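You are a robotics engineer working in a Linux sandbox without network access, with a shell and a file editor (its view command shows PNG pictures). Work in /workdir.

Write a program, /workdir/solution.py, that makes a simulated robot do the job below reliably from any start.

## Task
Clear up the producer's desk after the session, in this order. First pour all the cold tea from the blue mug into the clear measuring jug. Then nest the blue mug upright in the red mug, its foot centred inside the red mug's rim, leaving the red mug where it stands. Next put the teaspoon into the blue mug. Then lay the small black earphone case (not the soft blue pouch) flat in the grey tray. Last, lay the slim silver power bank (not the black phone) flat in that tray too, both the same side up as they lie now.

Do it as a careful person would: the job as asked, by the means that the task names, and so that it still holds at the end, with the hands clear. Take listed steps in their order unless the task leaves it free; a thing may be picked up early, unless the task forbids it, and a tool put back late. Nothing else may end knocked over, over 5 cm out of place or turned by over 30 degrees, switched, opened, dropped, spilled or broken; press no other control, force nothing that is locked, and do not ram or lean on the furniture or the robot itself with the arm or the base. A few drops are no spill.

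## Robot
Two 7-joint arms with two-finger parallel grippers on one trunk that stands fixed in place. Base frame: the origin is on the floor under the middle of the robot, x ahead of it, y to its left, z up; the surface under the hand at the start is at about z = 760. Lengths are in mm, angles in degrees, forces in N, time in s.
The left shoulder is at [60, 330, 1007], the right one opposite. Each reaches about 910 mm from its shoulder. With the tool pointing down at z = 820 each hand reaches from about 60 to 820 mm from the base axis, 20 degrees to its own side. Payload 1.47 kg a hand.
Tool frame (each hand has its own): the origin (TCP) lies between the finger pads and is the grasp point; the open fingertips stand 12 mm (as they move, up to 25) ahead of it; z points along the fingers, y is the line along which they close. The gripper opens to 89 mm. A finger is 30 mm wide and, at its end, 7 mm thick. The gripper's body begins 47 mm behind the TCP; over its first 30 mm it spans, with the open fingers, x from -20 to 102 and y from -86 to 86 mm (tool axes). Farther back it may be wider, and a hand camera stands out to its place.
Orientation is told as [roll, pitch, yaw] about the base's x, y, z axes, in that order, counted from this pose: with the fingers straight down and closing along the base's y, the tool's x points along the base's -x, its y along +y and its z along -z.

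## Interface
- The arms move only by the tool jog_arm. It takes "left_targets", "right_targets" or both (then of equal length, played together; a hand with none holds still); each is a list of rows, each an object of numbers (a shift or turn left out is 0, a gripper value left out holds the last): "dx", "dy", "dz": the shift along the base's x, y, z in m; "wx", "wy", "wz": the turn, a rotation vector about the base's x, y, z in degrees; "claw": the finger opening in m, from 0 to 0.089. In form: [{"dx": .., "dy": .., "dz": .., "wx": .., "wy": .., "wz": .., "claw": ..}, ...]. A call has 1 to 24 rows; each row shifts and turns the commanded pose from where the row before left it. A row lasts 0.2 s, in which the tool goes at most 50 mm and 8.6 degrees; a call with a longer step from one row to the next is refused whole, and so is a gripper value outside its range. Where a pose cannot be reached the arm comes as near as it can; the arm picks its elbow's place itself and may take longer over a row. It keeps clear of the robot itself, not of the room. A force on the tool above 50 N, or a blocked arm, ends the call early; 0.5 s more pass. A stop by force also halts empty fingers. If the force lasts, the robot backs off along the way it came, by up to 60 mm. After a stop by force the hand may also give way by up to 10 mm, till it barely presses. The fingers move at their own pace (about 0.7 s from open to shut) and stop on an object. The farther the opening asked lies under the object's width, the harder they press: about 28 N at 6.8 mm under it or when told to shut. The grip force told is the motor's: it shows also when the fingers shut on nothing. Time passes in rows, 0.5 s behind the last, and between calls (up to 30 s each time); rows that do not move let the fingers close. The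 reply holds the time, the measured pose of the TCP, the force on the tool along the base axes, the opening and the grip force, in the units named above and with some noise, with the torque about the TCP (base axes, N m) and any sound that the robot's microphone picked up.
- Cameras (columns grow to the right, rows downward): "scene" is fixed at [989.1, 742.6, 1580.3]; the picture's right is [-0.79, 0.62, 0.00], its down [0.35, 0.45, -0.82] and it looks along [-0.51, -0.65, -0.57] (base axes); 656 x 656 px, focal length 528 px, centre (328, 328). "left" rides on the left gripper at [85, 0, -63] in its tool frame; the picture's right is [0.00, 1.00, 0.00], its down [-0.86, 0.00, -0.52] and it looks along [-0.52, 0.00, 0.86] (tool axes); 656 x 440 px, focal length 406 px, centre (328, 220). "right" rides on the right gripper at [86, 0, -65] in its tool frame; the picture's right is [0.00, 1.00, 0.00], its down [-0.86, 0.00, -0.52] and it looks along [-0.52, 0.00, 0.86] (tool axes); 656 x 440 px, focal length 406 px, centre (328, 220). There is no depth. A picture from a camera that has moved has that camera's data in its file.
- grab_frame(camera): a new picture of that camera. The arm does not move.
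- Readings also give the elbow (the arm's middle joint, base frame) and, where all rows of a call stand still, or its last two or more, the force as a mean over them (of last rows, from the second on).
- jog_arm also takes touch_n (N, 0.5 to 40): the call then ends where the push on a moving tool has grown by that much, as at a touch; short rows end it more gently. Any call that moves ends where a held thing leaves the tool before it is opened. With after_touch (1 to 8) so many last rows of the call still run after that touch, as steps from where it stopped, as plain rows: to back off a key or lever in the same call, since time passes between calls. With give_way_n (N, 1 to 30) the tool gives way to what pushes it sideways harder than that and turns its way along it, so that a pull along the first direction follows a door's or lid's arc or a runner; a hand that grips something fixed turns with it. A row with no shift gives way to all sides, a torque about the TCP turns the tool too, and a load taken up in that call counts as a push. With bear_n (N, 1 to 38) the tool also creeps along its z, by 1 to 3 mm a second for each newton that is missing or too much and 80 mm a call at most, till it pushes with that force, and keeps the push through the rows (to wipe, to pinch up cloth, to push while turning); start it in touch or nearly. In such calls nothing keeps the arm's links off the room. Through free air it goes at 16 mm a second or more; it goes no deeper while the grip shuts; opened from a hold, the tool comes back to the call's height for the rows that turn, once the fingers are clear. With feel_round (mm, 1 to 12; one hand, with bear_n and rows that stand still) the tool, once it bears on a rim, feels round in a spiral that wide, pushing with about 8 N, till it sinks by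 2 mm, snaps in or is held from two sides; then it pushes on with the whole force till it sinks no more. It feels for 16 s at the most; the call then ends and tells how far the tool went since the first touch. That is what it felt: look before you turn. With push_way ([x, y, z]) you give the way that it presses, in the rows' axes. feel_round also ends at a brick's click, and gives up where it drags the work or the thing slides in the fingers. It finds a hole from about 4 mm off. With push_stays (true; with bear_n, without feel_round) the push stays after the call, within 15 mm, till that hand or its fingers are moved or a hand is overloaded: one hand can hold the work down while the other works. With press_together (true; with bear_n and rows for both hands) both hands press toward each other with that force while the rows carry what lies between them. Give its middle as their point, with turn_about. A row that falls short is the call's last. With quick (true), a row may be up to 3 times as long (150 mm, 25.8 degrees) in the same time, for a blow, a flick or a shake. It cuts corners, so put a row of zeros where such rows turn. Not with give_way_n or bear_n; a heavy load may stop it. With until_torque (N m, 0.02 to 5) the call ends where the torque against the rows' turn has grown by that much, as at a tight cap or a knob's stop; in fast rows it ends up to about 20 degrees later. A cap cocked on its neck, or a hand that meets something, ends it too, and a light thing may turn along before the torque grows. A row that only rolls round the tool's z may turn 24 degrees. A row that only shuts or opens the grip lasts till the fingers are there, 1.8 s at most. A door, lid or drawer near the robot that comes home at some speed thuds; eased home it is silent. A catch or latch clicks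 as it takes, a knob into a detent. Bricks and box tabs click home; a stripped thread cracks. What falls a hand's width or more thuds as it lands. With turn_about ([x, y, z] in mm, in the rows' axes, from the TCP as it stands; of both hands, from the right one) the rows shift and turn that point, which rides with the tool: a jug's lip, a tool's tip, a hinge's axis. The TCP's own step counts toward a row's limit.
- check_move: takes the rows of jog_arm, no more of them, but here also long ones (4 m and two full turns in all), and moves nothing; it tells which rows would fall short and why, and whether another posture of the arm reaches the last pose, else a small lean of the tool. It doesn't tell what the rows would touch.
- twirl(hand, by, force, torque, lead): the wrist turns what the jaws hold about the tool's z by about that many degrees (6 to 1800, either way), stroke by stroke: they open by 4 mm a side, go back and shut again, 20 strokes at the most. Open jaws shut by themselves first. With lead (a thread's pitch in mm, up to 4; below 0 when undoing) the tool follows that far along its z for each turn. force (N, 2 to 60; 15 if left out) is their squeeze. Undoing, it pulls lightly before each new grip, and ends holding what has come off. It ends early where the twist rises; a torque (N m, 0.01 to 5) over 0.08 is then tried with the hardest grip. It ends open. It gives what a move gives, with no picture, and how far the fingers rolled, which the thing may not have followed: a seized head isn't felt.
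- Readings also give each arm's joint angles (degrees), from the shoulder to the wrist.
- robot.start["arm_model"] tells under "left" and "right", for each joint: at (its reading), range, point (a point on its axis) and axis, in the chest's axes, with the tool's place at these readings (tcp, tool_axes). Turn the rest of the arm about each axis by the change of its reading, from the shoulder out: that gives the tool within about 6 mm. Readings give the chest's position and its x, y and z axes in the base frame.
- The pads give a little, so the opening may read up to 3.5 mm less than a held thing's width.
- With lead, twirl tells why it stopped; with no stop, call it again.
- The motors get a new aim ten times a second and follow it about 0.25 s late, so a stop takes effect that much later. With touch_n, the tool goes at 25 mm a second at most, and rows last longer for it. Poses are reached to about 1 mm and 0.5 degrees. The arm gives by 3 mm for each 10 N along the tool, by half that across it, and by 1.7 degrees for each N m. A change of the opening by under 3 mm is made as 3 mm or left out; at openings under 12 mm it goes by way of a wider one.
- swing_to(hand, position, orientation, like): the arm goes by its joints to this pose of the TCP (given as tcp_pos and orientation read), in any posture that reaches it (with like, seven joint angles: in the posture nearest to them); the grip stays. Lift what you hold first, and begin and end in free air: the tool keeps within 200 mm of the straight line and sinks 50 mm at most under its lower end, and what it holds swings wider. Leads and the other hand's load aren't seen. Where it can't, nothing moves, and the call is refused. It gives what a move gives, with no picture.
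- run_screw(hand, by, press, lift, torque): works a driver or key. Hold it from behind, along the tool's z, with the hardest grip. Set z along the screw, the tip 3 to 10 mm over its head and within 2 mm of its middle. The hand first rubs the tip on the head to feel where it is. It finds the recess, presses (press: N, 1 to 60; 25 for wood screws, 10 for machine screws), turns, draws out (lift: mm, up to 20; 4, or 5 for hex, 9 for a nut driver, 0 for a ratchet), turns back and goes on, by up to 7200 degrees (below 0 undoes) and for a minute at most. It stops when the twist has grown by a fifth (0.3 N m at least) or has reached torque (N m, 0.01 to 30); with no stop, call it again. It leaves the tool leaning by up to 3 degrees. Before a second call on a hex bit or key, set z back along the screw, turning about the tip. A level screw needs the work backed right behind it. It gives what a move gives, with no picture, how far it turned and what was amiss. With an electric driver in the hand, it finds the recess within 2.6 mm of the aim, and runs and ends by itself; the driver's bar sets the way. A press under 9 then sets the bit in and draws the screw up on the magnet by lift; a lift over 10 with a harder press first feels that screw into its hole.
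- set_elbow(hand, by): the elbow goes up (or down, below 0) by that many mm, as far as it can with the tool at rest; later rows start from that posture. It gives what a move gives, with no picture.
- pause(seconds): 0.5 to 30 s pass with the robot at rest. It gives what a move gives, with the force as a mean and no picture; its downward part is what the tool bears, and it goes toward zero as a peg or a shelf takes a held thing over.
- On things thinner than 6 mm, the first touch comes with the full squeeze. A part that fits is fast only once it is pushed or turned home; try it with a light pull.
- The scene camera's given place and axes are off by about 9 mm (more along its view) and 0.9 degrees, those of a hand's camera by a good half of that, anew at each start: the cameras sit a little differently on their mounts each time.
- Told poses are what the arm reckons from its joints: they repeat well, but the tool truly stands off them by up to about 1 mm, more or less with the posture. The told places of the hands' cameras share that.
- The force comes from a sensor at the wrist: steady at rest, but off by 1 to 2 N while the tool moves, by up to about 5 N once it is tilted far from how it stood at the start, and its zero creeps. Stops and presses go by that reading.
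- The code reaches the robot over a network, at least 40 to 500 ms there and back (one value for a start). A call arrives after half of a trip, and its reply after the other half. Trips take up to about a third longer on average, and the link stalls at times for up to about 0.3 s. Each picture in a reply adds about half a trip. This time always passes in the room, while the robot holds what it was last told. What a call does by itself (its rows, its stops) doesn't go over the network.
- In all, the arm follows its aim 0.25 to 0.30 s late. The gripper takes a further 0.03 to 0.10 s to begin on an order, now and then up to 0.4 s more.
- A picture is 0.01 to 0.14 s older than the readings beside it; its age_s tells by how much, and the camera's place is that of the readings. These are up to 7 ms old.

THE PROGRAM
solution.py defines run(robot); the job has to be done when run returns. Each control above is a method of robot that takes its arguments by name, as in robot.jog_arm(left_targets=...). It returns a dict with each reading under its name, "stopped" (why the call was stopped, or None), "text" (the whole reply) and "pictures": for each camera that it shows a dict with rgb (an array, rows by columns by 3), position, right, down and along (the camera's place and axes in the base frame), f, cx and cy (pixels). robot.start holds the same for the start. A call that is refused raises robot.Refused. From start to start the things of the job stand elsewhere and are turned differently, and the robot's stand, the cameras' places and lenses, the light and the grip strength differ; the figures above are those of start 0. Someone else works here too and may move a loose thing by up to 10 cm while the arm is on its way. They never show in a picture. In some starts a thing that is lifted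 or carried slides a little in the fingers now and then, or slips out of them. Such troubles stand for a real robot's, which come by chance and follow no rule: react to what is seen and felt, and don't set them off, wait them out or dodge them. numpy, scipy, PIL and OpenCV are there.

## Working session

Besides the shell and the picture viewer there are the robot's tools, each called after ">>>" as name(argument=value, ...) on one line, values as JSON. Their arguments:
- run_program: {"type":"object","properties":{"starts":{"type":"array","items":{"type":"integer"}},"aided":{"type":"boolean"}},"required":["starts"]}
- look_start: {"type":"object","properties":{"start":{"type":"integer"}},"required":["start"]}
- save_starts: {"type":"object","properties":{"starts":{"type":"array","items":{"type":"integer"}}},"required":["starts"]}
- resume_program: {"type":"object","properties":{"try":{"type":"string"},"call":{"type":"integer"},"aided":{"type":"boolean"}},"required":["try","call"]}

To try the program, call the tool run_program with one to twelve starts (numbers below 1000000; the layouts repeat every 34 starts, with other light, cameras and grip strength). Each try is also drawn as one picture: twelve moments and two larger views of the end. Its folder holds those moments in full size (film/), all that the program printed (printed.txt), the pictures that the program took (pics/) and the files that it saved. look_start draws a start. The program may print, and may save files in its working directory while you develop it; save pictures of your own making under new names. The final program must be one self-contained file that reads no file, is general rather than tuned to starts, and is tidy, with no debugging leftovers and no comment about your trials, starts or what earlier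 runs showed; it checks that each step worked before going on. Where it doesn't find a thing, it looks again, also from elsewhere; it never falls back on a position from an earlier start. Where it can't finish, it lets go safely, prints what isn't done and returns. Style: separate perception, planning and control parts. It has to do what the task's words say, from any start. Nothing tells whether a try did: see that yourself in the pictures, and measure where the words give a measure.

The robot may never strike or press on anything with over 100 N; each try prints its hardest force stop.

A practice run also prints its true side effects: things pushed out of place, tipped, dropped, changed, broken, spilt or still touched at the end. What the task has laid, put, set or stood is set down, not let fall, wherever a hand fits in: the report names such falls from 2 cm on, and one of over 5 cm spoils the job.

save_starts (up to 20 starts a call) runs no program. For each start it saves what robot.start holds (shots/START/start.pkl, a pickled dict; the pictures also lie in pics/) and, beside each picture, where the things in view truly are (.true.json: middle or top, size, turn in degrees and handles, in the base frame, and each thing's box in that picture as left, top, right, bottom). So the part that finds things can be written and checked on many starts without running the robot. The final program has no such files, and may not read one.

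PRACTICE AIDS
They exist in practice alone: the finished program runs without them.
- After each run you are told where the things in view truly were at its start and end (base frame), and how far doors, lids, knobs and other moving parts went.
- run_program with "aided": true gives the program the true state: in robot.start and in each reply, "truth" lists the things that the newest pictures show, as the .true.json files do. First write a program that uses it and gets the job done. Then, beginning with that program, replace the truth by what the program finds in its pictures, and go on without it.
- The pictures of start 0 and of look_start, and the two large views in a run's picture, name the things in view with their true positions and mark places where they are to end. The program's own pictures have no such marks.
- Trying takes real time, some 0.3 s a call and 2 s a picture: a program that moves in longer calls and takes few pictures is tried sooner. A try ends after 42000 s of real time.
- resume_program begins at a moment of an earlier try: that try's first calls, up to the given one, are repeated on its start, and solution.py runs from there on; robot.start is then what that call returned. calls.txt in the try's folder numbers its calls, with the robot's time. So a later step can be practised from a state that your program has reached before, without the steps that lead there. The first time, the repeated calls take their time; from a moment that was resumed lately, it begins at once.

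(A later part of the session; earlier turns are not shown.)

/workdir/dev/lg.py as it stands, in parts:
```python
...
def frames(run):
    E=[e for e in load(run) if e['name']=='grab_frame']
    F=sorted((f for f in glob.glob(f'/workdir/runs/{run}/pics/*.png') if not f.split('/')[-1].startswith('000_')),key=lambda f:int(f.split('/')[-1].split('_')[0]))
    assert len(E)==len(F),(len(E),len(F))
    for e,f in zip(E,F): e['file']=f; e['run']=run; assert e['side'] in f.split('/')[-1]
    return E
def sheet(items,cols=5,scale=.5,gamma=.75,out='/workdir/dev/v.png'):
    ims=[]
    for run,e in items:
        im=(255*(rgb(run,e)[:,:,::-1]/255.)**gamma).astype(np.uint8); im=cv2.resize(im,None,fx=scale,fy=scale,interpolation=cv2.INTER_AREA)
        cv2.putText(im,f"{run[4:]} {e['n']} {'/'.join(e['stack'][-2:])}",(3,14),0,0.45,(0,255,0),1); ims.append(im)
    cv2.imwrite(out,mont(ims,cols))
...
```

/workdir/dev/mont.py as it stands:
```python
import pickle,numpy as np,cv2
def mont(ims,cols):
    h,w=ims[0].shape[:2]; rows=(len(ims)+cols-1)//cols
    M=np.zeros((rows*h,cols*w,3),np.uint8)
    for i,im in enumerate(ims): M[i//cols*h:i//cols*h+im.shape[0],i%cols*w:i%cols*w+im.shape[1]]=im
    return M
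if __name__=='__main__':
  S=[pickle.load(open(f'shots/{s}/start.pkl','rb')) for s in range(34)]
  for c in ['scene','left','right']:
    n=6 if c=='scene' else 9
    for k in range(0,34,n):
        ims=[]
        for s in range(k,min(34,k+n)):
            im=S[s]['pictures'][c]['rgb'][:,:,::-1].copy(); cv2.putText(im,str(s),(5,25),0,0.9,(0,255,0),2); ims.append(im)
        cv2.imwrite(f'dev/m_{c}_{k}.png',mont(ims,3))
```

```bash
cd /workdir && cat src/p4_planning.py src/p5_control.py
```

```text
# ======================================================================================
# Planning
# ======================================================================================

SHOULDERS = {"left": np.array([60.0, 330.0, 1007.0]), "right": np.array([60.0, -330.0, 1007.0])}
CAMERA_PLACE = np.array([86.0, 0.0, -65.0])
CAMERA_TILT = 31.3
WRIST_BACK, WRIST_OFFSET, UPPER_ARM, FOREARM = 247.0, 76.0, 298.0, 351.0
LONGEST_STRETCH = 642.0
TRAVEL_MARGIN = 25.0
STRAY = 100.0                   # how far a loose thing may have been moved unseen
APPROACH_OPENING = {BLUE: FULL_OPENING, SPOON: 34.0, CASE: 86.0, BANK: 72.0}
RELEASE_OPENING = {BLUE: FULL_OPENING, SPOON: 22.0, CASE: 77.0, BANK: 62.0}
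LIFT = 45.0
SPOON_TIPS = 1.2                # the fingertips' height over the desk as they take the spoon
POUR_ANGLES = np.arange(0.0, 116.0, 5.0)
POUR_HEIGHTS = ([0, 30, 45, 60, 75, 90, 100, 115], [115, 92, 62, 42, 30, 25, 28, 50])


@dataclass
class Option:
    """One way to do a step: the hand's poses in their order, and what it costs."""
    cost: float
    poses: list
    side: str = None
    grip: Grip = None


def cheapest(options):
    return sorted((option for option in options if np.isfinite(option.cost)), key=lambda option: option.cost)


def radial(side, pose):
    return azimuth(place_of(pose) - SHOULDERS[side])


def twist_of(side, hand):
    """How far the wrist is turned from having the camera outward."""
    return wrap(side_of(hand) - radial(side, hand))


def stretch(side, hand):
    """The distance from the shoulder to the wrist joint."""
    line = apply(hand, -WRIST_BACK * UP) - SHOULDERS[side]
    axial = line @ hand[:3, 2]
    return np.hypot(axial, np.sqrt(line @ line - axial ** 2) - WRIST_OFFSET)


def forearm_balls(side, hand):
    """Balls along the forearm, for a raised elbow."""
    wrist = apply(hand, -WRIST_BACK * UP)
    line = SHOULDERS[side] - wrist
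    length = np.linalg.norm(line)
    span = np.clip(length - WRIST_OFFSET / 2, 100.0, UPPER_ARM + FOREARM)
    along = (span ** 2 + FOREARM ** 2 - UPPER_ARM ** 2) / (2 * span)
    elbow = wrist + line * along / span + 0.5 * np.sqrt(max(FOREARM ** 2 - along ** 2, 0.0)) * UP
    return np.column_stack([np.linspace(wrist, elbow, 6)[1:], np.full(5, 55.0)])


def clearance(world, side, poses, balls, skip=(), spread=0.0):
    """The least distance of the arm, at any of the poses, from the things of the world."""
    cloud = np.vstack([part for pose in poses for part in (moved_balls(pose, balls), forearm_balls(side, pose))])
    gaps = [(prism.distance(apply(inverse(pose), cloud[:, :3]), spread) - cloud[:, 3]).min()
            for thing, pose in world.items() if thing not in skip for prism in thing.prisms]
    return min(gaps, default=np.inf)


def strain(world, side, poses, balls, skip=()):
    """A cost for poses that are far, cramped, twisted or close to other things; infinite if they cannot be."""
    stretches = [stretch(side, pose) for pose in poses]
    if max(stretches) > LONGEST_STRETCH:
        return np.inf
    gap = clearance(world, side, poses, balls, skip)
    if gap < 1.0:
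        return np.inf
    return ((max(max(stretches) - 540, 0) / 45) ** 2 + (max(260 - min(stretches), 0) / 45) ** 2
            + (max(20 - gap, 0) / 6) ** 2 + (abs(twist_of(side, poses[0])) / 130) ** 4)


def aimed(hand, target, height, pitch=0.0):
    """The hand shifted so that its camera, `height` above the target, sees it `pitch` above the picture's middle."""
    ray = (hand @ turn((pitch - CAMERA_TILT) * Y))[:3, 2]
    camera = target + ray * height / ray[2]
    return shift(camera - apply(hand, CAMERA_PLACE)) @ hand


def view_from_above(side, target, height, twist=0.0, pitch=0.0):
    """A hand pose that looks down at the target, as steeply as the reach allows."""
    for tilt in np.arange(CAMERA_TILT, 70, 6):
        hand = aimed(hand_pose(target, azimuth(target - SHOULDERS[side]) + twist, tilt), target, height, pitch)
        if stretch(side, hand) < LONGEST_STRETCH - 25:
            break
    return hand


def tray_viewpoint(tray, hand):
    """The hand shifted so that its camera sees an end of the tray past the held thing."""
    ends = apply(tray, [[way * TRAY.body.length / 2, 0, TRAY.height] for way in (-1, 1)])
    return aimed(hand, ends[np.argmax(ends @ heading(side_of(hand)))], 200, 17)


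def within_reach(side, hand):
    """The pose, drawn toward the shoulder as far as it takes to reach it with ease."""
    while stretch(side, hand) > LONGEST_STRETCH - 15:
        hand = shift(-5 * heading(radial(side, hand))) @ hand
    return hand


def sweep(side, start, end, twist):
    """Poses from start to end that turn the wrist, now at `twist`, the way that keeps it within its range."""
    spin = twist_of(side, end) - twist + wrap(radial(side, end) - radial(side, start))
    unspun = stepped(end, np.zeros(3), -spin * UP)
    shares = np.linspace(0, 1, int(abs(spin) // 75) + 2)
    return [stepped(blend(start, unspun, share), np.zeros(3), share * spin * UP) for share in shares]


def itinerary(side, start, twist, poses):
    """A few poses that stand for the whole way from start through the poses, for a check of the reach."""
    way = []
    for pose in poses:
        spin = np.linalg.norm(step_between(start, pose)[1])
        if spin > 25 or np.linalg.norm(step_between(start, pose)[0]) > 30 and spin < 1 or pose is poses[-1]:
            way += sweep(side, start, pose, twist)[1:]
            start, twist = pose, twist_of(side, pose)
    return way


def route(world, side, start, end, balls, twist):
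    """The lowest way to `end` that clears the things, if possible even where they might have been moved to."""
    way = sweep(side, start, end, twist)
    lowest = min(start[2, 3], end[2, 3])
    for spread in (STRAY, STRAY / 2, 0.0):
        for level in np.arange(lowest, DESK + 450, 20):
            lifted = [raised(pose, max(level - pose[2, 3], 0)) for pose in way]
            samples = [blend(a, b, share) for a, b in zip(lifted, lifted[1:]) for share in np.linspace(0, 1, 9)]
            if level > lowest and max(stretch(side, pose) for pose in lifted) > LONGEST_STRETCH:
                break
            if clearance(world, side, samples, balls, spread=spread) > TRAVEL_MARGIN:
                return lifted + [end]
    return None


# ---------------------------------------------------------------- grasps, in the thing's frame

def resting_hand(x, side, tilt, roll, opening, tips):
    """A grasp whose lowest finger corner lies `tips` above the support, with the pads over x."""
    hand = hand_pose(np.zeros(3), side, tilt, roll)
    tip = fingertip(opening)
    corners = apply(hand, [[a, b * opening / 2, tip] for a, b in product((-15, 15), (-1, 1))])
    return shift([x - corners[:, 0].mean(), -corners[:, 1].mean(), tips - corners[:, 2].min()]) @ hand


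def grasps(thing):
    """Pairs of a cost and a hand pose."""
    if thing is BLUE:
        for tilt, handle in product((40, 50), (-45, -35, 35, 45, 135, 150, 165, 180, 195, 210, 225)):
            yield (tilt - 40) / 10, hand_pose((thing.height - 23) * UP, -handle, tilt)
    elif thing is SPOON:
        yield 0.0, resting_hand(-18, 180, -15, 0, thing.grip_width, SPOON_TIPS)
        yield 1.5, resting_hand(-18, 0, 15, 0, thing.grip_width, SPOON_TIPS)
    else:
        tips = 7.0 if thing is CASE else 2.5
        for side, tilt, roll in product((0, 180), (0, 15, 30, 45), (0, -3, 3, -6, 6)):
            yield (tilt / 30) ** 2 + (roll / 3) ** 2, resting_hand(0, side, tilt, roll, thing.grip_width, tips)


def hover_height(thing):
    """How far above its grasp the hand stands when the fingers are clear of the thing."""
    return 62.0 if thing is BLUE else thing.height + 22.0


def pickups(world, sides, thing, destinations):
    """Grasps of a thing, judged together with the best that `destinations` offers for them."""
    options = []
    for side, (cost, local) in product(sides, grasps(thing)):
        hand = world[thing] @ local
        poses = [raised(hand, hover_height(thing) + 20), hand]
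        cost += strain(world, side, poses, hand_balls(APPROACH_OPENING[thing]), skip=[thing])
        options.append(Option(cost, poses, side, Grip(thing, inverse(local))))
    rest = {other: pose for other, pose in world.items() if other is not thing}
    options = cheapest(options)[:10]
    for option in options:
        for destination in destinations:
            onward = cheapest(destination(rest, option.side, option.grip))
            option.cost += onward[0].cost if onward else np.inf
            option.poses = option.poses + (onward[0].poses if onward else [])
    return cheapest(options)


# ---------------------------------------------------------------- destinations of a held thing

def upright_hand(grip, place, side):
    """The hand that holds its thing upright at a place, with the camera toward the azimuth `side`."""
    return grip.hand_for(standing(place, side - side_of(grip.hand_for(np.eye(4)))))


def pour_poses(jug, grip, way, lip, lift, angles):
    """Hand poses that tip the mug toward the azimuth `way`, about the lip that lies `lip` round from the camera."""
    to_lip = heading(way) * BLUE.body.width / 2 + BLUE.height * UP
    upright = upright_hand(grip, -to_lip, way - lip)
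    spot = top_of(JUG, jug) - 15 * heading(way)
    return [shift(spot + (np.interp(angle, *POUR_HEIGHTS) + lift) * UP) @ turn(angle * heading(way + 90)) @ upright
            for angle in angles]


def pours(world, side, grip):
    """Pours across the arm's line, with the hand leaning outward, so that the wrist stays in front of the jug."""
    jug, balls = world[JUG], grip.balls()
    handle = -side_of(grip.hand_for(np.eye(4)))
    farthest = np.linalg.norm((place_of(jug) - SHOULDERS[side])[:2]) + 85
    for lip, swerve, lift in product((-45, 45), (0, -15, 15, 30), (0, 15)):
        if abs(wrap(handle - lip)) < 70:
            continue
        way = radial(side, jug) + np.sign(lip) * (90 + swerve)
        poses = pour_poses(jug, grip, way, lip, lift, POUR_ANGLES)
        cloud = np.vstack([moved_balls(pose, balls) for pose in poses[::4]])
        beyond = (np.linalg.norm(cloud[:, :2] - SHOULDERS[side][:2], axis=1) + cloud[:, 3]).max() - farthest
        cost = strain(world, side, poses[::2] + poses[-1:], balls) + (max(beyond, 0) / 10) ** 2
        yield Option(cost + (swerve / 30) ** 2 + lift / 5, poses)


def nestings(world, side, grip):
    seat = top_of(RED, world[RED]) - NEST_DEPTH * UP
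    for twist in (0, -25, 25, -50, 50, -80, 80):
        hand = upright_hand(grip, seat, radial(side, world[RED]) + twist)
        poses = [raised(hand, 22), hand]
        yield Option(strain(world, side, poses, grip.balls(FULL_OPENING), skip=[RED]) + (twist / 60) ** 2, poses)


def spoon_drops(world, side, grip):
    """The spoon bowl down on the mug's floor, its handle leaning away from the hand."""
    floor = apply(world[BLUE], MUG_FLOOR * UP)
    for lean, twist in product((20, 12), range(90, 271, 20)):
        toward_hand = radial(side, world[BLUE]) + twist
        tip = floor + heading(toward_hand) * lean * 0.55
        hand = grip.hand_for(standing(tip, toward_hand) @ turn((90 - lean) * Y) @ shift([-70, 0, -8]))
        poses = [raised(hand, BLUE.height + 15), raised(hand, 50), hand]
        cost = strain(world, side, poses, hand_balls(RELEASE_OPENING[SPOON]))
        yield Option(cost + ((twist - 180) / 90) ** 2, poses)


def tray_slots(world, side, grip):
    """The thing lengthwise at either end of the tray."""
    tray, thing = world[TRAY], grip.thing
    end = (TRAY.body.length - thing.body.length) / 2 - TRAY.body.wall - 16
    for along, yaw in product((-end, end, -end + 10, end - 10), (0, 180)):
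        hand = grip.hand_for(tray @ standing([along, 0, TRAY_FLOOR], yaw))
        poses = [raised(hand, TRAY.height + 25), hand]
        yield Option(strain(world, side, poses, grip.balls(RELEASE_OPENING[thing])), poses)


# ======================================================================================
# Control
# ======================================================================================

MOST_ROWS = 24
FINGERS_DOWN = np.diag([-1.0, 1.0, -1.0])


class Setback(Exception):
    """Something did not go as planned; a new attempt may mend it."""


@dataclass(frozen=True)
class Pace:
    """The longest shift and turn of a row, and the number of rows over which a move gathers speed."""
    move: float
    spin: float
    ramp: int


BRISK = Pace(45.0, 8.0, 2)
CARRYING = Pace(32.0, 6.5, 3)
GENTLE = Pace(22.0, 5.0, 4)
POURING = Pace(8.0, 2.0, 2)


def row_between(start, end):
    move, spin = step_between(start, end)
    return dict(zip(("dx", "dy", "dz", "wx", "wy", "wz"), map(float, [*move / 1000, *spin])))


def eased_shares(length, ramp):
    """Shares of a way, `length` rows long at full pace, that start and end slowly."""
    count = 1
    while (speeds := np.minimum(np.minimum(np.arange(count), np.arange(count)[::-1]) + 1, ramp) / ramp).sum() < length:
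        count += 1
    return np.cumsum(speeds) / speeds.sum()


def calls_along(poses, pace):
    """The way through the poses, as lists of rows that each fit into one call."""
    steps = [step_between(a, b) for a, b in zip(poses, poses[1:])]
    lengths = [max(np.linalg.norm(move) / pace.move, np.linalg.norm(spin) / pace.spin, 1e-6) for move, spin in steps]
    marks = np.concatenate([[0], np.cumsum(lengths)])
    count = int(marks[-1] // (MOST_ROWS - pace.ramp)) + 1
    last = poses[0]
    for call in range(count):
        rows = []
        for share in eased_shares(marks[-1] / count, pace.ramp):
            where = np.interp((call + share) * marks[-1] / count, marks, np.arange(len(poses)))
            index = min(int(where), len(poses) - 2)
            pose = blend(poses[index], poses[index + 1], where - index)
            rows.append(row_between(last, pose))
            last = pose
        yield rows


class Arm:
    """One arm with its hand and camera."""

    def __init__(self, robot, side):
        self.robot, self.side, self.readings = robot, side, robot.start
        self.sign = 1 if side == "left" else -1
        self.mount = np.eye(4)      # the camera's true pose in its told frame
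        self.grip = None
        self.home = None            # where the held thing stood

    def read(self, name):
        return np.array(self.readings[f"{self.side}_{name}"], float)

    @property
    def pose(self):
        pose = shift(self.read("tcp_pos"))
        pose[:3, :3] = Rotation.from_euler("xyz", self.read("orientation"), degrees=True).as_matrix() @ FINGERS_DOWN
        return pose

    @property
    def opening(self):
        return float(self.read("finger_gap"))

    @property
    def twist(self):
        """The wrist's twist, counted on past half a turn where the joints have gone that far."""
        joints = self.read("joint angles")
        wound = self.sign * (joints[6] + joints[4] * np.cos(np.radians(joints[5])))
        twist = twist_of(self.side, self.pose)
        return twist if abs(twist) < 120 else wound + wrap(twist - wound)

    @property
    def balls(self):
        return self.grip.balls() if self.grip else hand_balls(self.opening)

    def holds(self, thing):
        return abs(self.opening - thing.grip_width) < 4.5 and self.read("finger_force") > 10

    def _jog(self, rows, **options):
        self.readings = self.robot.jog_arm(**{f"{self.side}_targets": rows}, **options)
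        stopped = self.readings["stopped"]
        if self.grip and ("left the tool" in (stopped or "") or not self.holds(self.grip.thing)):
            thing, self.grip = self.grip.thing, None
            raise Setback(f"the {thing.name} left the fingers")
        return stopped

    def move(self, *poses, pace=BRISK):
        """Goes through the poses in free air."""
        for rows in calls_along([self.pose, *poses], pace):
            if stopped := self._jog(rows):
                raise Setback(stopped)
        move, spin = step_between(self.pose, poses[-1])
        if np.linalg.norm(move) > 8 or np.linalg.norm(spin) > 4:
            raise Setback(f"the {self.side} hand fell short")

    def align(self, pose):
        """Goes to a nearby pose, and takes up what the arm falls short by."""
        for _ in range(2):
            if np.linalg.norm(place_of(pose) - place_of(self.pose)) > 0.7:
                self.move(pose, pace=Pace(10.0, 2.0, 2))

    def feel(self, pose, step, force=3.0):
        """Goes straight toward a pose in rows of `step`; tells whether the hand touched something on the way."""
        for rows in calls_along([self.pose, pose], Pace(step, 1.0, 1)):
            if self._jog(rows, touch_n=force):
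                return True
        return False

    def rest(self, seconds=0.5):
        self.readings = self.robot.pause(seconds=seconds)

    def open(self, opening):
        self.grip = None
        self._jog([{"claw": opening / 1000}])

    def close_on(self, grip):
        """Takes hold with a firm but bounded squeeze; tells whether the thing is between the pads."""
        self._jog([{"claw": max(grip.thing.grip_width - 12, 0) / 1000}])
        self.rest()
        if self.holds(grip.thing):
            self.grip = grip
        return self.grip is not None

    def reaches(self, poses):
        """Whether the arm, from where it stands, can go through the poses."""
        poses = [self.pose, *poses]
        rows = [row_between(a, b) for a, b in zip(poses, poses[1:])]
        try:
            return "fall short" not in self.robot.check_move(**{f"{self.side}_targets": rows[:MOST_ROWS]})["text"]
        except self.robot.Refused:
            return False

    def is_contorted(self):
        joints = self.read("joint angles")
        return abs(joints[2]) > 35 or abs(joints[4]) > 60

    def swing(self, pose):
        """Goes by the joints to a pose in free air, with the elbow up; tells whether it could."""
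        orientation = Rotation.from_matrix(pose[:3, :3] @ FINGERS_DOWN).as_euler("xyz", degrees=True)
        like = [-self.sign * radial(self.side, pose), -20, 0, 110, 0, 60, self.sign * twist_of(self.side, pose)]
        try:
            self.readings = self.robot.swing_to(hand=self.side, position=place_of(pose).tolist(),
                                                orientation=orientation.tolist(), like=[float(a) for a in like])
        except self.robot.Refused:
            return False
        return not self.readings["stopped"]

    def look(self):
        self.rest()
        picture = self.robot.grab_frame(camera=self.side)["pictures"][self.side]
        return View(picture, self.mount, self.pose, self.opening, self.grip)
```

```bash
cd /workdir && cat src/p6_job.py
```

```text
# ======================================================================================
# The job
# ======================================================================================

ATTEMPTS = 5
UNMOVED = 15.0                  # a thing seen within this of where it was expected has not been moved
OUTLOOK_HEIGHT = 520.0
OUTLOOKS = [("right", 570, -350), ("left", 440, 380), ("left", 610, 30), ("right", 600, -130), ("right", 440, -170),
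            ("left", 450, 200), ("right", 680, -480), ("left", 380, 540), ("right", 400, -480), ("left", 600, 520)]


def outlook(side, x, y, twist=0.0):
    return view_from_above(side, np.array([x, y, DESK]), OUTLOOK_HEIGHT, twist)


class Job:
    def __init__(self, robot):
        self.arms = {side: Arm(robot, side) for side in SHOULDERS}
        self.parks = {side: outlook(side, x, y) for side, x, y in OUTLOOKS[:2]}
        self.world = {}
        self.poured = False

    # ------------------------------------------------------------ moving about

    def surroundings(self, arm):
        return {thing: pose for thing, pose in self.world.items() if not (arm.grip and thing is arm.grip.thing)}

    def pace(self, arm):
        if arm.grip is None:
            return BRISK
        return GENTLE if arm.grip.thing is BLUE and not self.poured else CARRYING

    def travel(self, arm, pose):
        """Takes the hand to a pose, over the things on the way."""
        way = route(self.surroundings(arm), arm.side, arm.pose, pose, arm.balls, arm.twist)
        if way is None:
            raise Setback(f"no clear way for the {arm.side} hand")
        for leg in (way[:1], way[1:-1], way[-1:]):
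            if len(leg) > 1 or not same_pose(arm.pose, leg[0]):
                arm.move(*leg, pace=self.pace(arm))

    def park(self, arm):
        park = self.parks[arm.side]
        if not same_pose(arm.pose, park):
            self.travel(arm, park)
        if arm.is_contorted():
            arm.swing(park)

    def choose(self, options, arm=None):
        """The cheapest option that the arm can follow from where it stands."""
        for option in cheapest(options)[:10]:
            mover = arm or self.arms[option.side]
            if mover.reaches(itinerary(mover.side, mover.pose, mover.twist, option.poses)):
                return option
        raise Setback("no way is in reach")

    # ------------------------------------------------------------ keeping track of things

    def sight(self, view, thing):
        """Notes where a view shows a thing; returns how far that is from where it was, or None."""
        before = self.world.get(thing)
        pose = find(view, thing, self.world)
        if pose is None:
            return None
        self.world[thing] = pose
        return np.inf if before is None else displacement(thing, before, pose)

    def survey(self, *things):
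        """Looks at the desk from one outlook after the other until all these things have been seen."""
        missing, outlooks = list(things), [(*spot, twist) for twist in (0, 60) for spot in OUTLOOKS]
        while missing and outlooks:
            places = np.array([place_of(self.world[thing])[:2] for thing in missing if thing in self.world])
            if len(places):
                outlooks.sort(key=lambda spot: np.linalg.norm(places - spot[1:3], axis=1).max() + 5 * spot[3])
            side, *spot = outlooks.pop(0)
            arm = self.arms[side]
            self.park_others(arm)
            self.travel(arm, outlook(side, *spot))
            view = arm.look()
            for thing in THINGS:
                if self.sight(view, thing) is not None and thing in missing:
                    missing.remove(thing)
        if missing:
            raise Setback(f"the {missing[0].name} is not to be seen")

    def park_others(self, arm):
        for other in self.arms.values():
            if other is not arm:
                self.park(other)

    def confirm(self, arm, thing):
        """Measures a thing from close by; it has to be where it was expected."""
        view = arm.look()
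        if arm.grip:
            arm.grip = held_grip(view) or arm.grip
        moved = self.sight(view, thing)
        if moved is None or moved > UNMOVED:
            raise Setback(f"the {thing.name} is not where it was expected")

    def approach(self, arm, target, planner, viewpoint):
        """Carries the held thing to a sight of its target, following that if it has moved; returns the plan."""
        searches = [np.zeros(3), 70 * UP, *(70 * (UP + heading(angle)) for angle in (0, 180, 90, 270))]
        for _ in range(len(searches) + 3):
            plan = self.choose(planner(self.surroundings(arm), arm.side, arm.grip), arm)
            self.travel(arm, within_reach(arm.side, shift(searches[0]) @ viewpoint(plan.poses[0])))
            view = arm.look()
            arm.grip = held_grip(view) or arm.grip
            moved = self.sight(view, target)
            if moved is None:
                searches.pop(0)
                if not searches:
                    break
            elif moved < UNMOVED:
                return self.choose(planner(self.surroundings(arm), arm.side, arm.grip), arm)
            else:
                searches[0] = np.zeros(3)
        raise Setback(f"the {target.name} is not to be seen")

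    # ------------------------------------------------------------ taking and putting down

    def take(self, thing, *destinations):
        plan = self.choose(pickups(self.world, SHOULDERS, thing, destinations))
        arm, hover = self.arms[plan.side], hover_height(thing)
        self.park_others(arm)
        arm.open(APPROACH_OPENING[thing])
        self.travel(arm, within_reach(arm.side, raised(plan.grip.hand_for(self.world[thing]), hover + 60)))
        self.confirm(arm, thing)
        arm.move(raised(plan.grip.hand_for(self.world[thing]), hover), pace=CARRYING)
        self.confirm(arm, thing)
        grasp = plan.grip.hand_for(self.world[thing])
        arm.align(raised(grasp, hover))
        if arm.feel(raised(grasp, 6 if thing is SPOON else 0), 4.0):
            raise Setback(f"the fingers met something above the {thing.name}")
        if thing is SPOON:
            arm.feel(raised(grasp, -6), 1.0)
            arm.move(raised(arm.pose, SPOON_TIPS))
        arm.home = self.world[thing]
        if not arm.close_on(Grip(thing, inverse(raised(grasp, arm.pose[2, 3] - grasp[2, 3])) @ arm.home)):
            raise Setback(f"the fingers missed the {thing.name}")
        arm.move(raised(arm.pose, LIFT), pace=self.pace(arm))
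        return arm

    def lower(self, arm, pose):
        """Lets the held thing down until it touches; it has to get about as low as the pose says."""
        arm.align(raised(pose, min(arm.pose[2, 3] - pose[2, 3], 60)))
        touched = arm.feel(raised(pose, 8), 4.0) or arm.feel(raised(pose, -12), 1.2)
        if not touched or arm.pose[2, 3] > pose[2, 3] + 10:
            raise Setback(f"the {arm.grip.thing.name} did not come to rest as expected")

    def let_go(self, arm):
        thing = arm.grip.thing
        self.world[thing] = arm.pose @ arm.grip.offset
        arm.open(RELEASE_OPENING[thing])
        arm.move(raised(arm.pose, hover_height(thing) + 10), pace=GENTLE)

    def put_back(self, arm):
        pose = arm.grip.hand_for(arm.home)
        self.travel(arm, raised(pose, LIFT))
        self.lower(arm, pose)
        self.let_go(arm)

    def recover(self):
        """Leaves both hands empty and parked."""
        for arm in self.arms.values():
            try:
                if arm.pose[2, 3] < DESK + 300:
                    if arm.grip is None:
                        arm.open(min(max(arm.opening, 30) + 12, FULL_OPENING))
                    arm.move(within_reach(arm.side, raised(arm.pose, 70)), pace=GENTLE)
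                if arm.grip:
                    self.put_back(arm)
                self.park(arm)
            except Setback as setback:
                print(f"While recovering: {setback}")

    # ------------------------------------------------------------ the steps

    def prepare(self):
        for side in ("left", "right"):
            if not self.arms[side].swing(self.parks[side]):
                self.park(self.arms[side])
        self.survey(*THINGS)
        self.calibrate(self.arms["right"], BLUE)
        self.calibrate(self.arms["left"], TRAY)

    def calibrate(self, arm, thing):
        self.park_others(arm)
        views = []
        for height, twist in ((420, 0), (260, 65), (260, -65)):
            self.travel(arm, view_from_above(arm.side, top_of(thing, self.world[thing]), height - (70 if thing is BLUE else 0), twist))
            views.append(arm.look())
            self.sight(views[-1], thing)
        self.park(arm)

    def pour(self, arm):
        plan = self.approach(arm, JUG, pours, lambda hand: aimed(hand, top_of(JUG, self.world[JUG]), 275, 14))
        flowing = np.searchsorted(POUR_ANGLES, 30)
        self.travel(arm, plan.poses[0])
        arm.move(*plan.poses[1:flowing + 1], pace=Pace(12.0, 3.0, 3))
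        arm.move(*plan.poses[flowing + 1:], pace=POURING)
        arm.rest(3.0)
        arm.move(*plan.poses[-2::-1], pace=GENTLE)
        self.poured = True

    def nest(self, arm):
        self.approach(arm, RED, nestings, lambda hand: aimed(hand, top_of(RED, self.world[RED]), 235, 15))
        side = side_of(arm.pose)

        def seat():
            return upright_hand(arm.grip, top_of(RED, self.world[RED]) - NEST_DEPTH * UP, side)

        def depth_at(across, along):
            spot = shift(across * heading(side + 90) + along * heading(side)) @ seat()
            arm.move(raised(arm.pose, max(spot[2, 3] + 8 - arm.pose[2, 3], 0)), pace=GENTLE)
            arm.align(raised(spot, 8))
            if not arm.feel(raised(spot, -7), 0.8, force=2.5):
                raise Setback("the blue mug did not meet the red one")
            return -arm.pose[2, 3]

        arm.move(shift(-72 * heading(side)) @ raised(seat(), 22), pace=GENTLE)
        self.confirm(arm, RED)
        arm.move(raised(seat(), 22), pace=GENTLE)
        on_rim = depth_at(8, 0)
        probes = [(0, 0), *(radius * heading(angle)[:2] for radius in (2.5, 4.5) for angle in range(0, 360, 60))]
        if not any(depth_at(*probe) > on_rim + 0.6 * NEST_DEPTH for probe in probes):
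            raise Setback("the blue mug's foot did not sink into the red mug")
        self.let_go(arm)
        self.confirm(arm, BLUE)

    def move_mug(self):
        self.survey(BLUE, JUG, RED)
        arm = self.take(BLUE, *([nestings] if self.poured else [pours, nestings]))
        if not self.poured:
            self.pour(arm)
        self.nest(arm)
        self.park(arm)

    def stow_spoon(self):
        self.survey(SPOON, BLUE)
        arm = self.take(SPOON, spoon_drops)
        plan = self.approach(arm, BLUE, spoon_drops,
                             lambda _: view_from_above(arm.side, top_of(BLUE, self.world[BLUE]), 200, pitch=12))
        self.travel(arm, plan.poses[0])
        if arm.feel(plan.poses[1], 4.0):
            raise Setback("the teaspoon met the rim")
        self.lower(arm, plan.poses[-1])
        self.world[SPOON] = arm.pose @ arm.grip.offset
        arm.open(RELEASE_OPENING[SPOON])
        arm.move(arm.pose @ shift(-50 * UP), pace=GENTLE)
        self.travel(arm, view_from_above(arm.side, top_of(BLUE, self.world[BLUE]), 240, pitch=8))
        self.confirm(arm, BLUE)
        self.park(arm)

    def stow(self, thing):
        self.survey(thing, TRAY)
        arm = self.take(thing, tray_slots)
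        plan = self.approach(arm, TRAY, tray_slots, lambda hand: tray_viewpoint(self.world[TRAY], hand))
        self.travel(arm, plan.poses[0])
        self.lower(arm, plan.poses[-1])
        self.let_go(arm)
        self.confirm(arm, thing)
        self.park(arm)

    def attempt(self, step):
        for _ in range(ATTEMPTS):
            try:
                step()
                return True
            except Setback as setback:
                print(f"Setback: {setback}")
                self.recover()
        return False


def run(robot):
    job = Job(robot)
    steps = [("finding the things", job.prepare),
             ("pouring the tea and nesting the mugs", job.move_mug),
             ("putting the teaspoon into the blue mug", job.stow_spoon),
             ("laying the earphone case in the tray", lambda: job.stow(CASE)),
             ("laying the power bank in the tray", lambda: job.stow(BANK))]
    for index, (_, step) in enumerate(steps):
        if not job.attempt(step):
            print("Not done: " + "; ".join(name for name, _ in steps[index:]))
            return
    print("The desk is cleared.")
```

```bash
cd /workdir && cat dev/harness.py dev/lg.py dev/crops.py dev/build.py dev/track.py dev/layouts.py dev/plan_test.py; ls runs runs/010_start2 | head -60; cat shots/0/pics/000_right.true.json | head -c 3000
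```

```text
# ---------------- practice harness
import pickle, time as _time, traceback
ORACLE = __ORACLE__
LOG = []; STATE = dict(truth=[], calls=0, known={})
NAMES = {'measuring jug': (JUG, 13.5, 0), 'teaspoon': (SPOON, 0, 0), 'earphone case': (CASE, 0, 90), 'slim power bank': (BANK, 0, 90), 'drive tray': (TRAY, 0, 0)}
def true_poses(truth):
    out = {}; mugs = []
    for t in truth or []:
        if 'centre' not in t:
            if t['name'] == 'drive tray' and TRAY not in out: out[TRAY] = (standing([*t['top'][:2], DESK], t['yaw']), 0)
            continue
        c = np.array(t['centre'], float)
        if t['name'] == 'mug':
            p = c - 19 * heading(t['yaw']); p[2] = c[2] - 47.3; mugs.append((standing(p, t['yaw']), t['tilt']))
        elif t['name'] in NAMES:
            th, off, dy = NAMES[t['name']]; p = c - off * heading(t['yaw']); p[2] = c[2] - th.height / 2
            out[th] = (standing(p, t['yaw'] + dy), t['tilt'])
    K = STATE['known']
    if len(mugs) == 2: out[BLUE], out[RED] = mugs
    elif len(mugs) == 1 and RED in K:
        out[RED if np.linalg.norm(place_of(mugs[0][0]) - place_of(K[RED][0])) < 3 else BLUE] = mugs[0]
    for th, (p, tl) in out.items():
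        if p[2, 3] < DESK + 1.2: p[2, 3] = DESK
    return out
class Spy:
    def __init__(s, robot): s._r = robot; s.start = robot.start; s.Refused = robot.Refused; s.job = None; s.last = robot.start; s.note(robot.start, 'start')
    def note(s, r, name):
        T = true_poses(r.get('truth')); K = STATE['known']
        for th, (p, tl) in T.items():
            held = s.job and any(a.grip and a.grip.thing is th for a in s.job.arms.values())
            if th in K and not held and not K[th][2] and np.linalg.norm(place_of(p) - place_of(K[th][0])) > 3:
                print('  TRUTH moved', th.name, np.round(place_of(K[th][0])), '->', np.round(place_of(p)), 'yaw', round(yaw_of(K[th][0])), round(yaw_of(p)), 'tilt', tl, 'call', STATE['calls'], name)
            K[th] = (p, tl, held)
        STATE['truth'] = r.get('truth'); STATE['T'] = T
    def __getattr__(s, name):
        f = getattr(s._r, name)
        def g(**kw):
            STATE['calls'] += 1
            r = f(**kw); s.note(r, name)
            if name not in ('grab_frame', 'check_move'): s.last = r
            e = dict(n=STATE['calls'], name=name, kw=kw, r={k: v for k, v in r.items() if k != 'pictures'})
            if name == 'grab_frame':
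                side = kw['camera']; a = s.job.arms[side]
                e.update(side=side, pic={k: v for k, v in r['pictures'][side].items() if k != 'rgb'}, hand=a.pose, opening=a.opening, mount=a.mount.copy(),
                         grip=a.grip and (a.grip.thing.name, a.grip.offset.copy()), world={t.name: p.copy() for t, p in s.job.world.items()},
                         true={t.name: v for t, v in STATE['T'].items()}, known={t.name: v[:2] for t, v in STATE['known'].items()},
                         stack=[x.name for x in traceback.extract_stack()[:-1] if x.name in STACK], finds=[])
                STATE['e'] = e
            if name == 'check_move' and 'short' in r['text']: print('  check', STATE['calls'], r['text'][:150])
            if r.get('stopped') and 'as much as' not in r['stopped']: print('  stop', STATE['calls'], r['stopped'][:110])
            LOG.append(e); return r
        return g
STACK = {'survey', 'calibrate', 'take', 'approach', 'pour', 'nest', 'stow_spoon', 'stow', 'confirm', 'move_mug', 'prepare', 'inspect'}
if ORACLE:
    class View:
        def __init__(s, picture, mount, hand, opening, grip): s.hand, s.grip, s.T, s.p = hand, grip, STATE['T'], picture
    def find(view, thing, world):
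        if thing not in view.T or view.T[thing][1] > 15: return None
        p = view.p; d = top_of(thing, view.T[thing][0]) - p['position']; u, v = 406 * d @ p['right'] / (d @ p['along']), 406 * d @ p['down'] / (d @ p['along'])
        if 'survey' in STATE['e']['stack'] and (abs(u) > 280 or abs(v) > 175 or (v > 60 and abs(u) > 130)): return None
        return view.T[thing][0]
    def held_grip(view):
        g = view.grip
        if g.thing in view.T:
            p, tl = view.T[g.thing]; q = view.hand @ g.offset; d = place_of(p) - place_of(q)
            if np.linalg.norm(d) > (8 if g.thing is SPOON else 2.5) or abs(tl - lean_of(q)) > 2.5: print('  in hand', g.thing.name, np.round(d, 1), 'yaw', round(wrap(yaw_of(p) - yaw_of(q), 180)), 'tilt', tl, round(lean_of(q)), 'call', STATE['calls'])
            if g.thing is BLUE: return Grip(BLUE, inverse(view.hand) @ shift(d) @ q)
_run, _Job = run, Job
def run(robot):
    spy = Spy(robot); t0 = _time.process_time()
    class J(_Job):
        def __init__(s, r): super().__init__(r); spy.job = s
        def attempt(s, step):
            ok = super().attempt(step); STATE.setdefault('steps', []).append(STATE['calls']); return ok
    globals()['Job'] = J
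    try: _run(spy)
    finally:
        pickle.dump(LOG, open('log.pkl', 'wb')); print('  steps', STATE.get('steps'), 'cpu %.0f' % (_time.process_time() - t0))
import pickle,glob,cv2,sys,numpy as np
sys.path.insert(0,'/workdir/dev')
from mont import mont
def load(run): return pickle.load(open(f'/workdir/runs/{run}/log.pkl','rb'))
def rgb(run,e): return np.ascontiguousarray(cv2.imread(e['file'])[:,:,::-1])
def frames(run):
    E=[e for e in load(run) if e['name']=='grab_frame']
    F=sorted((f for f in glob.glob(f'/workdir/runs/{run}/pics/*.png') if not f.split('/')[-1].startswith('000_')),key=lambda f:int(f.split('/')[-1].split('_')[0]))
    assert len(E)==len(F),(len(E),len(F))
    for e,f in zip(E,F): e['file']=f; e['run']=run; assert e['side'] in f.split('/')[-1]
    return E
def sheet(items,cols=5,scale=.5,gamma=.75,out='/workdir/dev/v.png'):
    ims=[]
    for run,e in items:
        im=(255*(rgb(run,e)[:,:,::-1]/255.)**gamma).astype(np.uint8); im=cv2.resize(im,None,fx=scale,fy=scale,interpolation=cv2.INTER_AREA)
        cv2.putText(im,f"{run[4:]} {e['n']} {'/'.join(e['stack'][-2:])}",(3,14),0,0.45,(0,255,0),1); ims.append(im)
    cv2.imwrite(out,mont(ims,cols))
def calls(run,a=0,b=9999):
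    for e in load(run):
        if a<=e['n']<=b and e['name'] not in('grab_frame','check_move'):
            r=e['r']; k=e['kw']; h='left' if 'left_targets' in k or k.get('hand')=='left' else 'right'
            print(e['n'],e['name'][:3],h[0],len(k.get(h+'_targets',[])),r['time_s'],r[h+'_tcp_pos'],'J',np.round(r[h+'_joint angles']).astype(int).tolist(),'el',round(r[h+'_elbow'][2]),'F',r.get(h+'_mean force',r[h+'_contact_force']),'g',r[h+'_finger_gap'],'T' if r['stopped'] else '')
if __name__=='__main__':
    run=sys.argv[2]
    if sys.argv[1]=='c': calls(run,*map(int,sys.argv[3:]))
    else:
        a,b=map(int,sys.argv[3:5]) if len(sys.argv)>3 else (0,9999)
        sheet([(run,e) for e in frames(run) if a<=e['n']<=b])
import sys; sys.path.insert(0,'dev')
from lg import *
for f in('p1_geometry','p2_things'): exec(open(f'src/{f}.py').read())
def proj(p,P):
    d=P-p['position']; return np.stack([d@p['right'],d@p['down']],-1)/(d@p['along'])[...,None]*p['f']+[p['cx']-.5,p['cy']-.5]
def crop(e,T,w,h,k):
    u,v=np.meshgrid(np.arange(-w*k,w*k)/k,np.arange(h*k,-h*k,-1)/k); uv=proj(e['pic'],apply(T,np.stack([u,v,0*u],-1))).astype(np.float32)
    im=cv2.remap(rgb(e['run'],e)[:,:,::-1],uv[...,0],uv[...,1],cv2.INTER_CUBIC); return (255*(im/255.)**.65).astype(np.uint8)
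if __name__=='__main__':
    rows=[]
    for name,z,w,h,key,idx in(('earphone case',30,60,48,'take',0),('earphone case',30,60,48,'survey',0),('teaspoon',7,80,24,'take',0),('teaspoon',7,80,24,'survey',0),('tray',25,140,80,'survey',0),('measuring jug',145,110,100,'survey',0),('measuring jug',145,110,100,'pour',0)):
        ims=[]
        for s in(3,5,7,9,11,13):
            F=frames(f'010_start{s}'); C=[e for e in F if key in e['stack'] and name in e['true']]
            def off(e):
                uv=proj(e['pic'],apply(e['true'][name][0],[0,0,z])); return np.linalg.norm(uv-[328,200])+(np.linalg.norm(e['pic']['position']-e['true'][name][0][:3,3])>330)*(999 if key=='take' else 0)
            if not C: ims.append(ims[-1]*0); continue
            e=min(C,key=off); im=crop(e,e['true'][name][0]@shift(z*UP),w,h,120/w); ims.append(cv2.resize(im,(240,int(240*h/w))))
        rows.append(np.hstack(ims))
    cv2.imwrite('dev/v.png',np.vstack(rows))
import sys,glob
mode=sys.argv[1]
parts=sorted(glob.glob('/workdir/src/p*.py'))
if mode=='oracle': parts=[p for p in parts if 'p3' not in p]
s=''.join(open(p).read() for p in parts)
if mode!='final': s+=open('/workdir/dev/harness.py').read().replace('__ORACLE__',str(mode=='oracle'))
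open('/workdir/solution.py','w').write(s); compile(s,'solution.py','exec'); print(len(s.splitlines()),'lines')
import sys; sys.path.insert(0,'dev')
from lg import *
from scipy.spatial.transform import Rotation as Rot
np.set_printoptions(precision=1,suppress=True,linewidth=170)
def track(run,name,a,b,side='right'):
    for e in load(run):
        if not(a<=e['n']<=b) or e['name'] in('grab_frame','check_move'): continue
        r=e['r']; T=[t for t in r.get('truth') or [] if t['name']==name and 'centre' in t]
        R=Rot.from_euler('xyz',r[side+'_orientation'],degrees=True).as_matrix()@np.diag([-1,1,-1]); p=np.array(r[side+'_tcp_pos'])
        if T:
            t=T[0]; print(e['n'],e['name'][:3],len(e['kw'].get(side+'_targets',[])),r['time_s'],p,'rel',R.T@(t['centre']-p),'tilt',t['tilt'],'yaw',t['yaw'],t['foot_top_z'],'gap',r[side+'_finger_gap'],r[side+'_finger_force'],'Tq',R.T@r[side+'_torque']*1000,'T' if r['stopped'] else '')
if __name__=='__main__': track(sys.argv[1],sys.argv[2],int(sys.argv[3]),int(sys.argv[4]),*sys.argv[5:])
import json,numpy as np
def parse(things):
    o={}; mugs=[]
    for t in things:
        n=t['name']; c=np.array(t.get('centre',t.get('top')),float); y=np.radians(t.get('yaw',0)); u=np.array([np.cos(y),np.sin(y)])
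        if n=='mug':
            m=np.r_[c[:2]-19*u,y]
            if not any(np.allclose(m,k) for k in mugs): mugs.append(m)
        elif n=='measuring jug': o['jug']=np.r_[c[:2]-14*u,y]
        elif n=='teaspoon': o['spoon']=np.r_[c[:2],y]
        elif n=='earphone case': o['case']=np.r_[c[:2],y]
        elif n=='slim power bank': o['bank']=np.r_[c[:2],y]
        elif n=='drive tray': o['tray']=np.r_[c[:2],y]
    o['blue'],o['red']=mugs[:2]
    return o
def layout(s):
    th=[]
    for c in ['scene','right','left']: th+=json.load(open(f'/workdir/shots/{s%34}/pics/000_{c}.true.json'))['things']
    return parse(th)
if __name__=='__main__':
  for s in range(34):
    o=layout(s); d=lambda k,h:np.linalg.norm(o[k][:2]-[60,330*h])
    az=lambda k,h:np.degrees(np.arctan2(*(o[k][:2]-[60,330*h])[::-1]))
    w=lambda a:(a+180)%360-180
    w2=lambda a:(a+90)%180-90
    print(s,'blue %.0f h%.0f'%(d('blue',-1),w(np.degrees(o['blue'][2])-az('blue',-1))),'jug %.0f'%d('jug',-1),'red R%.0f L%.0f'%(d('red',-1),d('red',1)),'spoon R%.0f L%.0f'%(d('spoon',-1),d('spoon',1)),'bank R%.0f(%.0f) L%.0f(%.0f)'%(d('bank',-1),w2(np.degrees(o['bank'][2])+90-az('bank',-1)),d('bank',1),w2(np.degrees(o['bank'][2])+90-az('bank',1))),'case L%.0f'%d('case',1),'b-j %.0f b-r %.0f j-r %.0f'%tuple(np.linalg.norm(o[a][:2]-o[b][:2]) for a,b in[('blue','jug'),('blue','red'),('jug','red')]))
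import sys,time; sys.path.insert(0,'dev')
for f in('p1_geometry','p2_things','p4_planning'): exec(open(f'src/{f}.py').read())
from layouts import layout
def world_of(s):
    o=layout(s); W={}
    for k,t,z,d in(('blue',BLUE,DESK,0),('red',RED,DESK,0),('jug',JUG,DESK,0),('spoon',SPOON,DESK,0),('case',CASE,SLEEVE,90),('bank',BANK,DESK,90),('tray',TRAY,DESK,0)):
        W[t]=standing([*o[k][:2],z],np.degrees(o[k][2])+d)
    return W
tilt=lambda p:np.degrees(np.arctan2(-p[2,0]*-1,-p[2,2]))
def d(o,W,skip,balls):
    if not o: return 'NONE'
    n=len(o);o=o[0]; p=o.poses[1]; q=o.poses[-1]
    return '%s n%d c%.1f t%.0f tw%.0f d%.0f>tw%.0f d%.0f'%(o.side[0],n,o.cost,tilt(p),twist_of(o.side,p),stretch(o.side,p),twist_of(o.side,q),stretch(o.side,q))
if __name__=='__main__':
  for s in range(34):
    W=world_of(s); t0=time.time()
    a=pickups(W,['right','left'],BLUE,[pours,nestings]); r=[d(a,W,0,0)]
    W[BLUE]=a[0].poses[-1]@a[0].grip.offset
    a=pickups(W,['right','left'],SPOON,[spoon_drops]); r+=[d(a,W,0,0)]
    if a: W[SPOON]=a[0].poses[-1]@a[0].grip.offset
    a=pickups(W,['right','left'],CASE,[tray_slots]); r+=[d(a,W,0,0)]
    W[CASE]=a[0].poses[-1]@a[0].grip.offset
    a=pickups(W,['right','left'],BANK,[tray_slots]); r+=[d(a,W,0,0)]
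    print(s,' | '.join(r),'%.1fs'%(time.time()-t0))
runs:
003_start0
004_start0
005_start0
006_start0
007_start0
008_start0
009_start0
009_start1
010_start10
010_start11
010_start12
010_start13
010_start2
010_start3
010_start4
010_start5
010_start6
010_start7
010_start8
010_start9

runs/010_start2:
calls.txt
film
film.png
log.pkl
pics
printed.txt
solution.py
{"time_s": 0.0, "things": [{"name": "mug", "centre": [436.0, -341.0, 807.0], "size": [116.0, 78.0, 95.0], "yaw": 61.0, "tilt": 0, "foot_top_z": [760.0, 855.0], "handles": [[461.0, -294.0, 815.0]], "box": [156, 86, 254, 168]}, {"name": "measuring jug", "centre": [712.0, -439.0, 832.0], "size": [173.0, 120.0, 145.0], "yaw": 27.0, "tilt": 0, "foot_top_z": [760.0, 905.0], "handles": [[784.0, -403.0, 840.0]], "box": [107, 244, 213, 363]}, {"name": "mug", "centre": [694.0, -63.0, 807.0], "size": [116.0, 78.0, 95.0], "yaw": 149.0, "tilt": 0, "foot_top_z": [760.0, 855.0], "handles": [[648.0, -35.0, 815.0]], "box": [374, 257, 433, 330]}, {"name": "teaspoon", "centre": [528.0, -143.0, 767.0], "size": [140.0, 29.0, 14.0], "yaw": -75.0, "tilt": 0, "foot_top_z": [760.0, 774.0], "handles": [[523.0, -124.0, 767.0]], "box": [315, 168, 406, 198]}, {"name": "earphone case", "centre": [491.0, 459.0, 809.0], "size": [66.0, 85.0, 30.0], "yaw": -74.0, "tilt": 0, "foot_top_z": [794.0, 824.0]}, {"name": "drive tray", "top": [480.0, 80.0, 763.0], "size": [238.0, 118.0], "yaw": -90.0}, {"name": "slim power bank", "centre": [613.0, 70.0, 766.0], "size": [50.0, 95.0, 12.0], "yaw": 167.0, "tilt": 0, "foot_top_z": [760.0, 772.0], "box": [456, 210, 524, 248]}]}
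```

```bash
cd /workdir && python - <<'E'
import sys; sys.path.insert(0,'dev')
from lg import *
F=frames('010_start3'); print(len(F)); sheet([('010_start3',e) for e in F[:30]],cols=5,scale=.55)
E
```

```text
38
```

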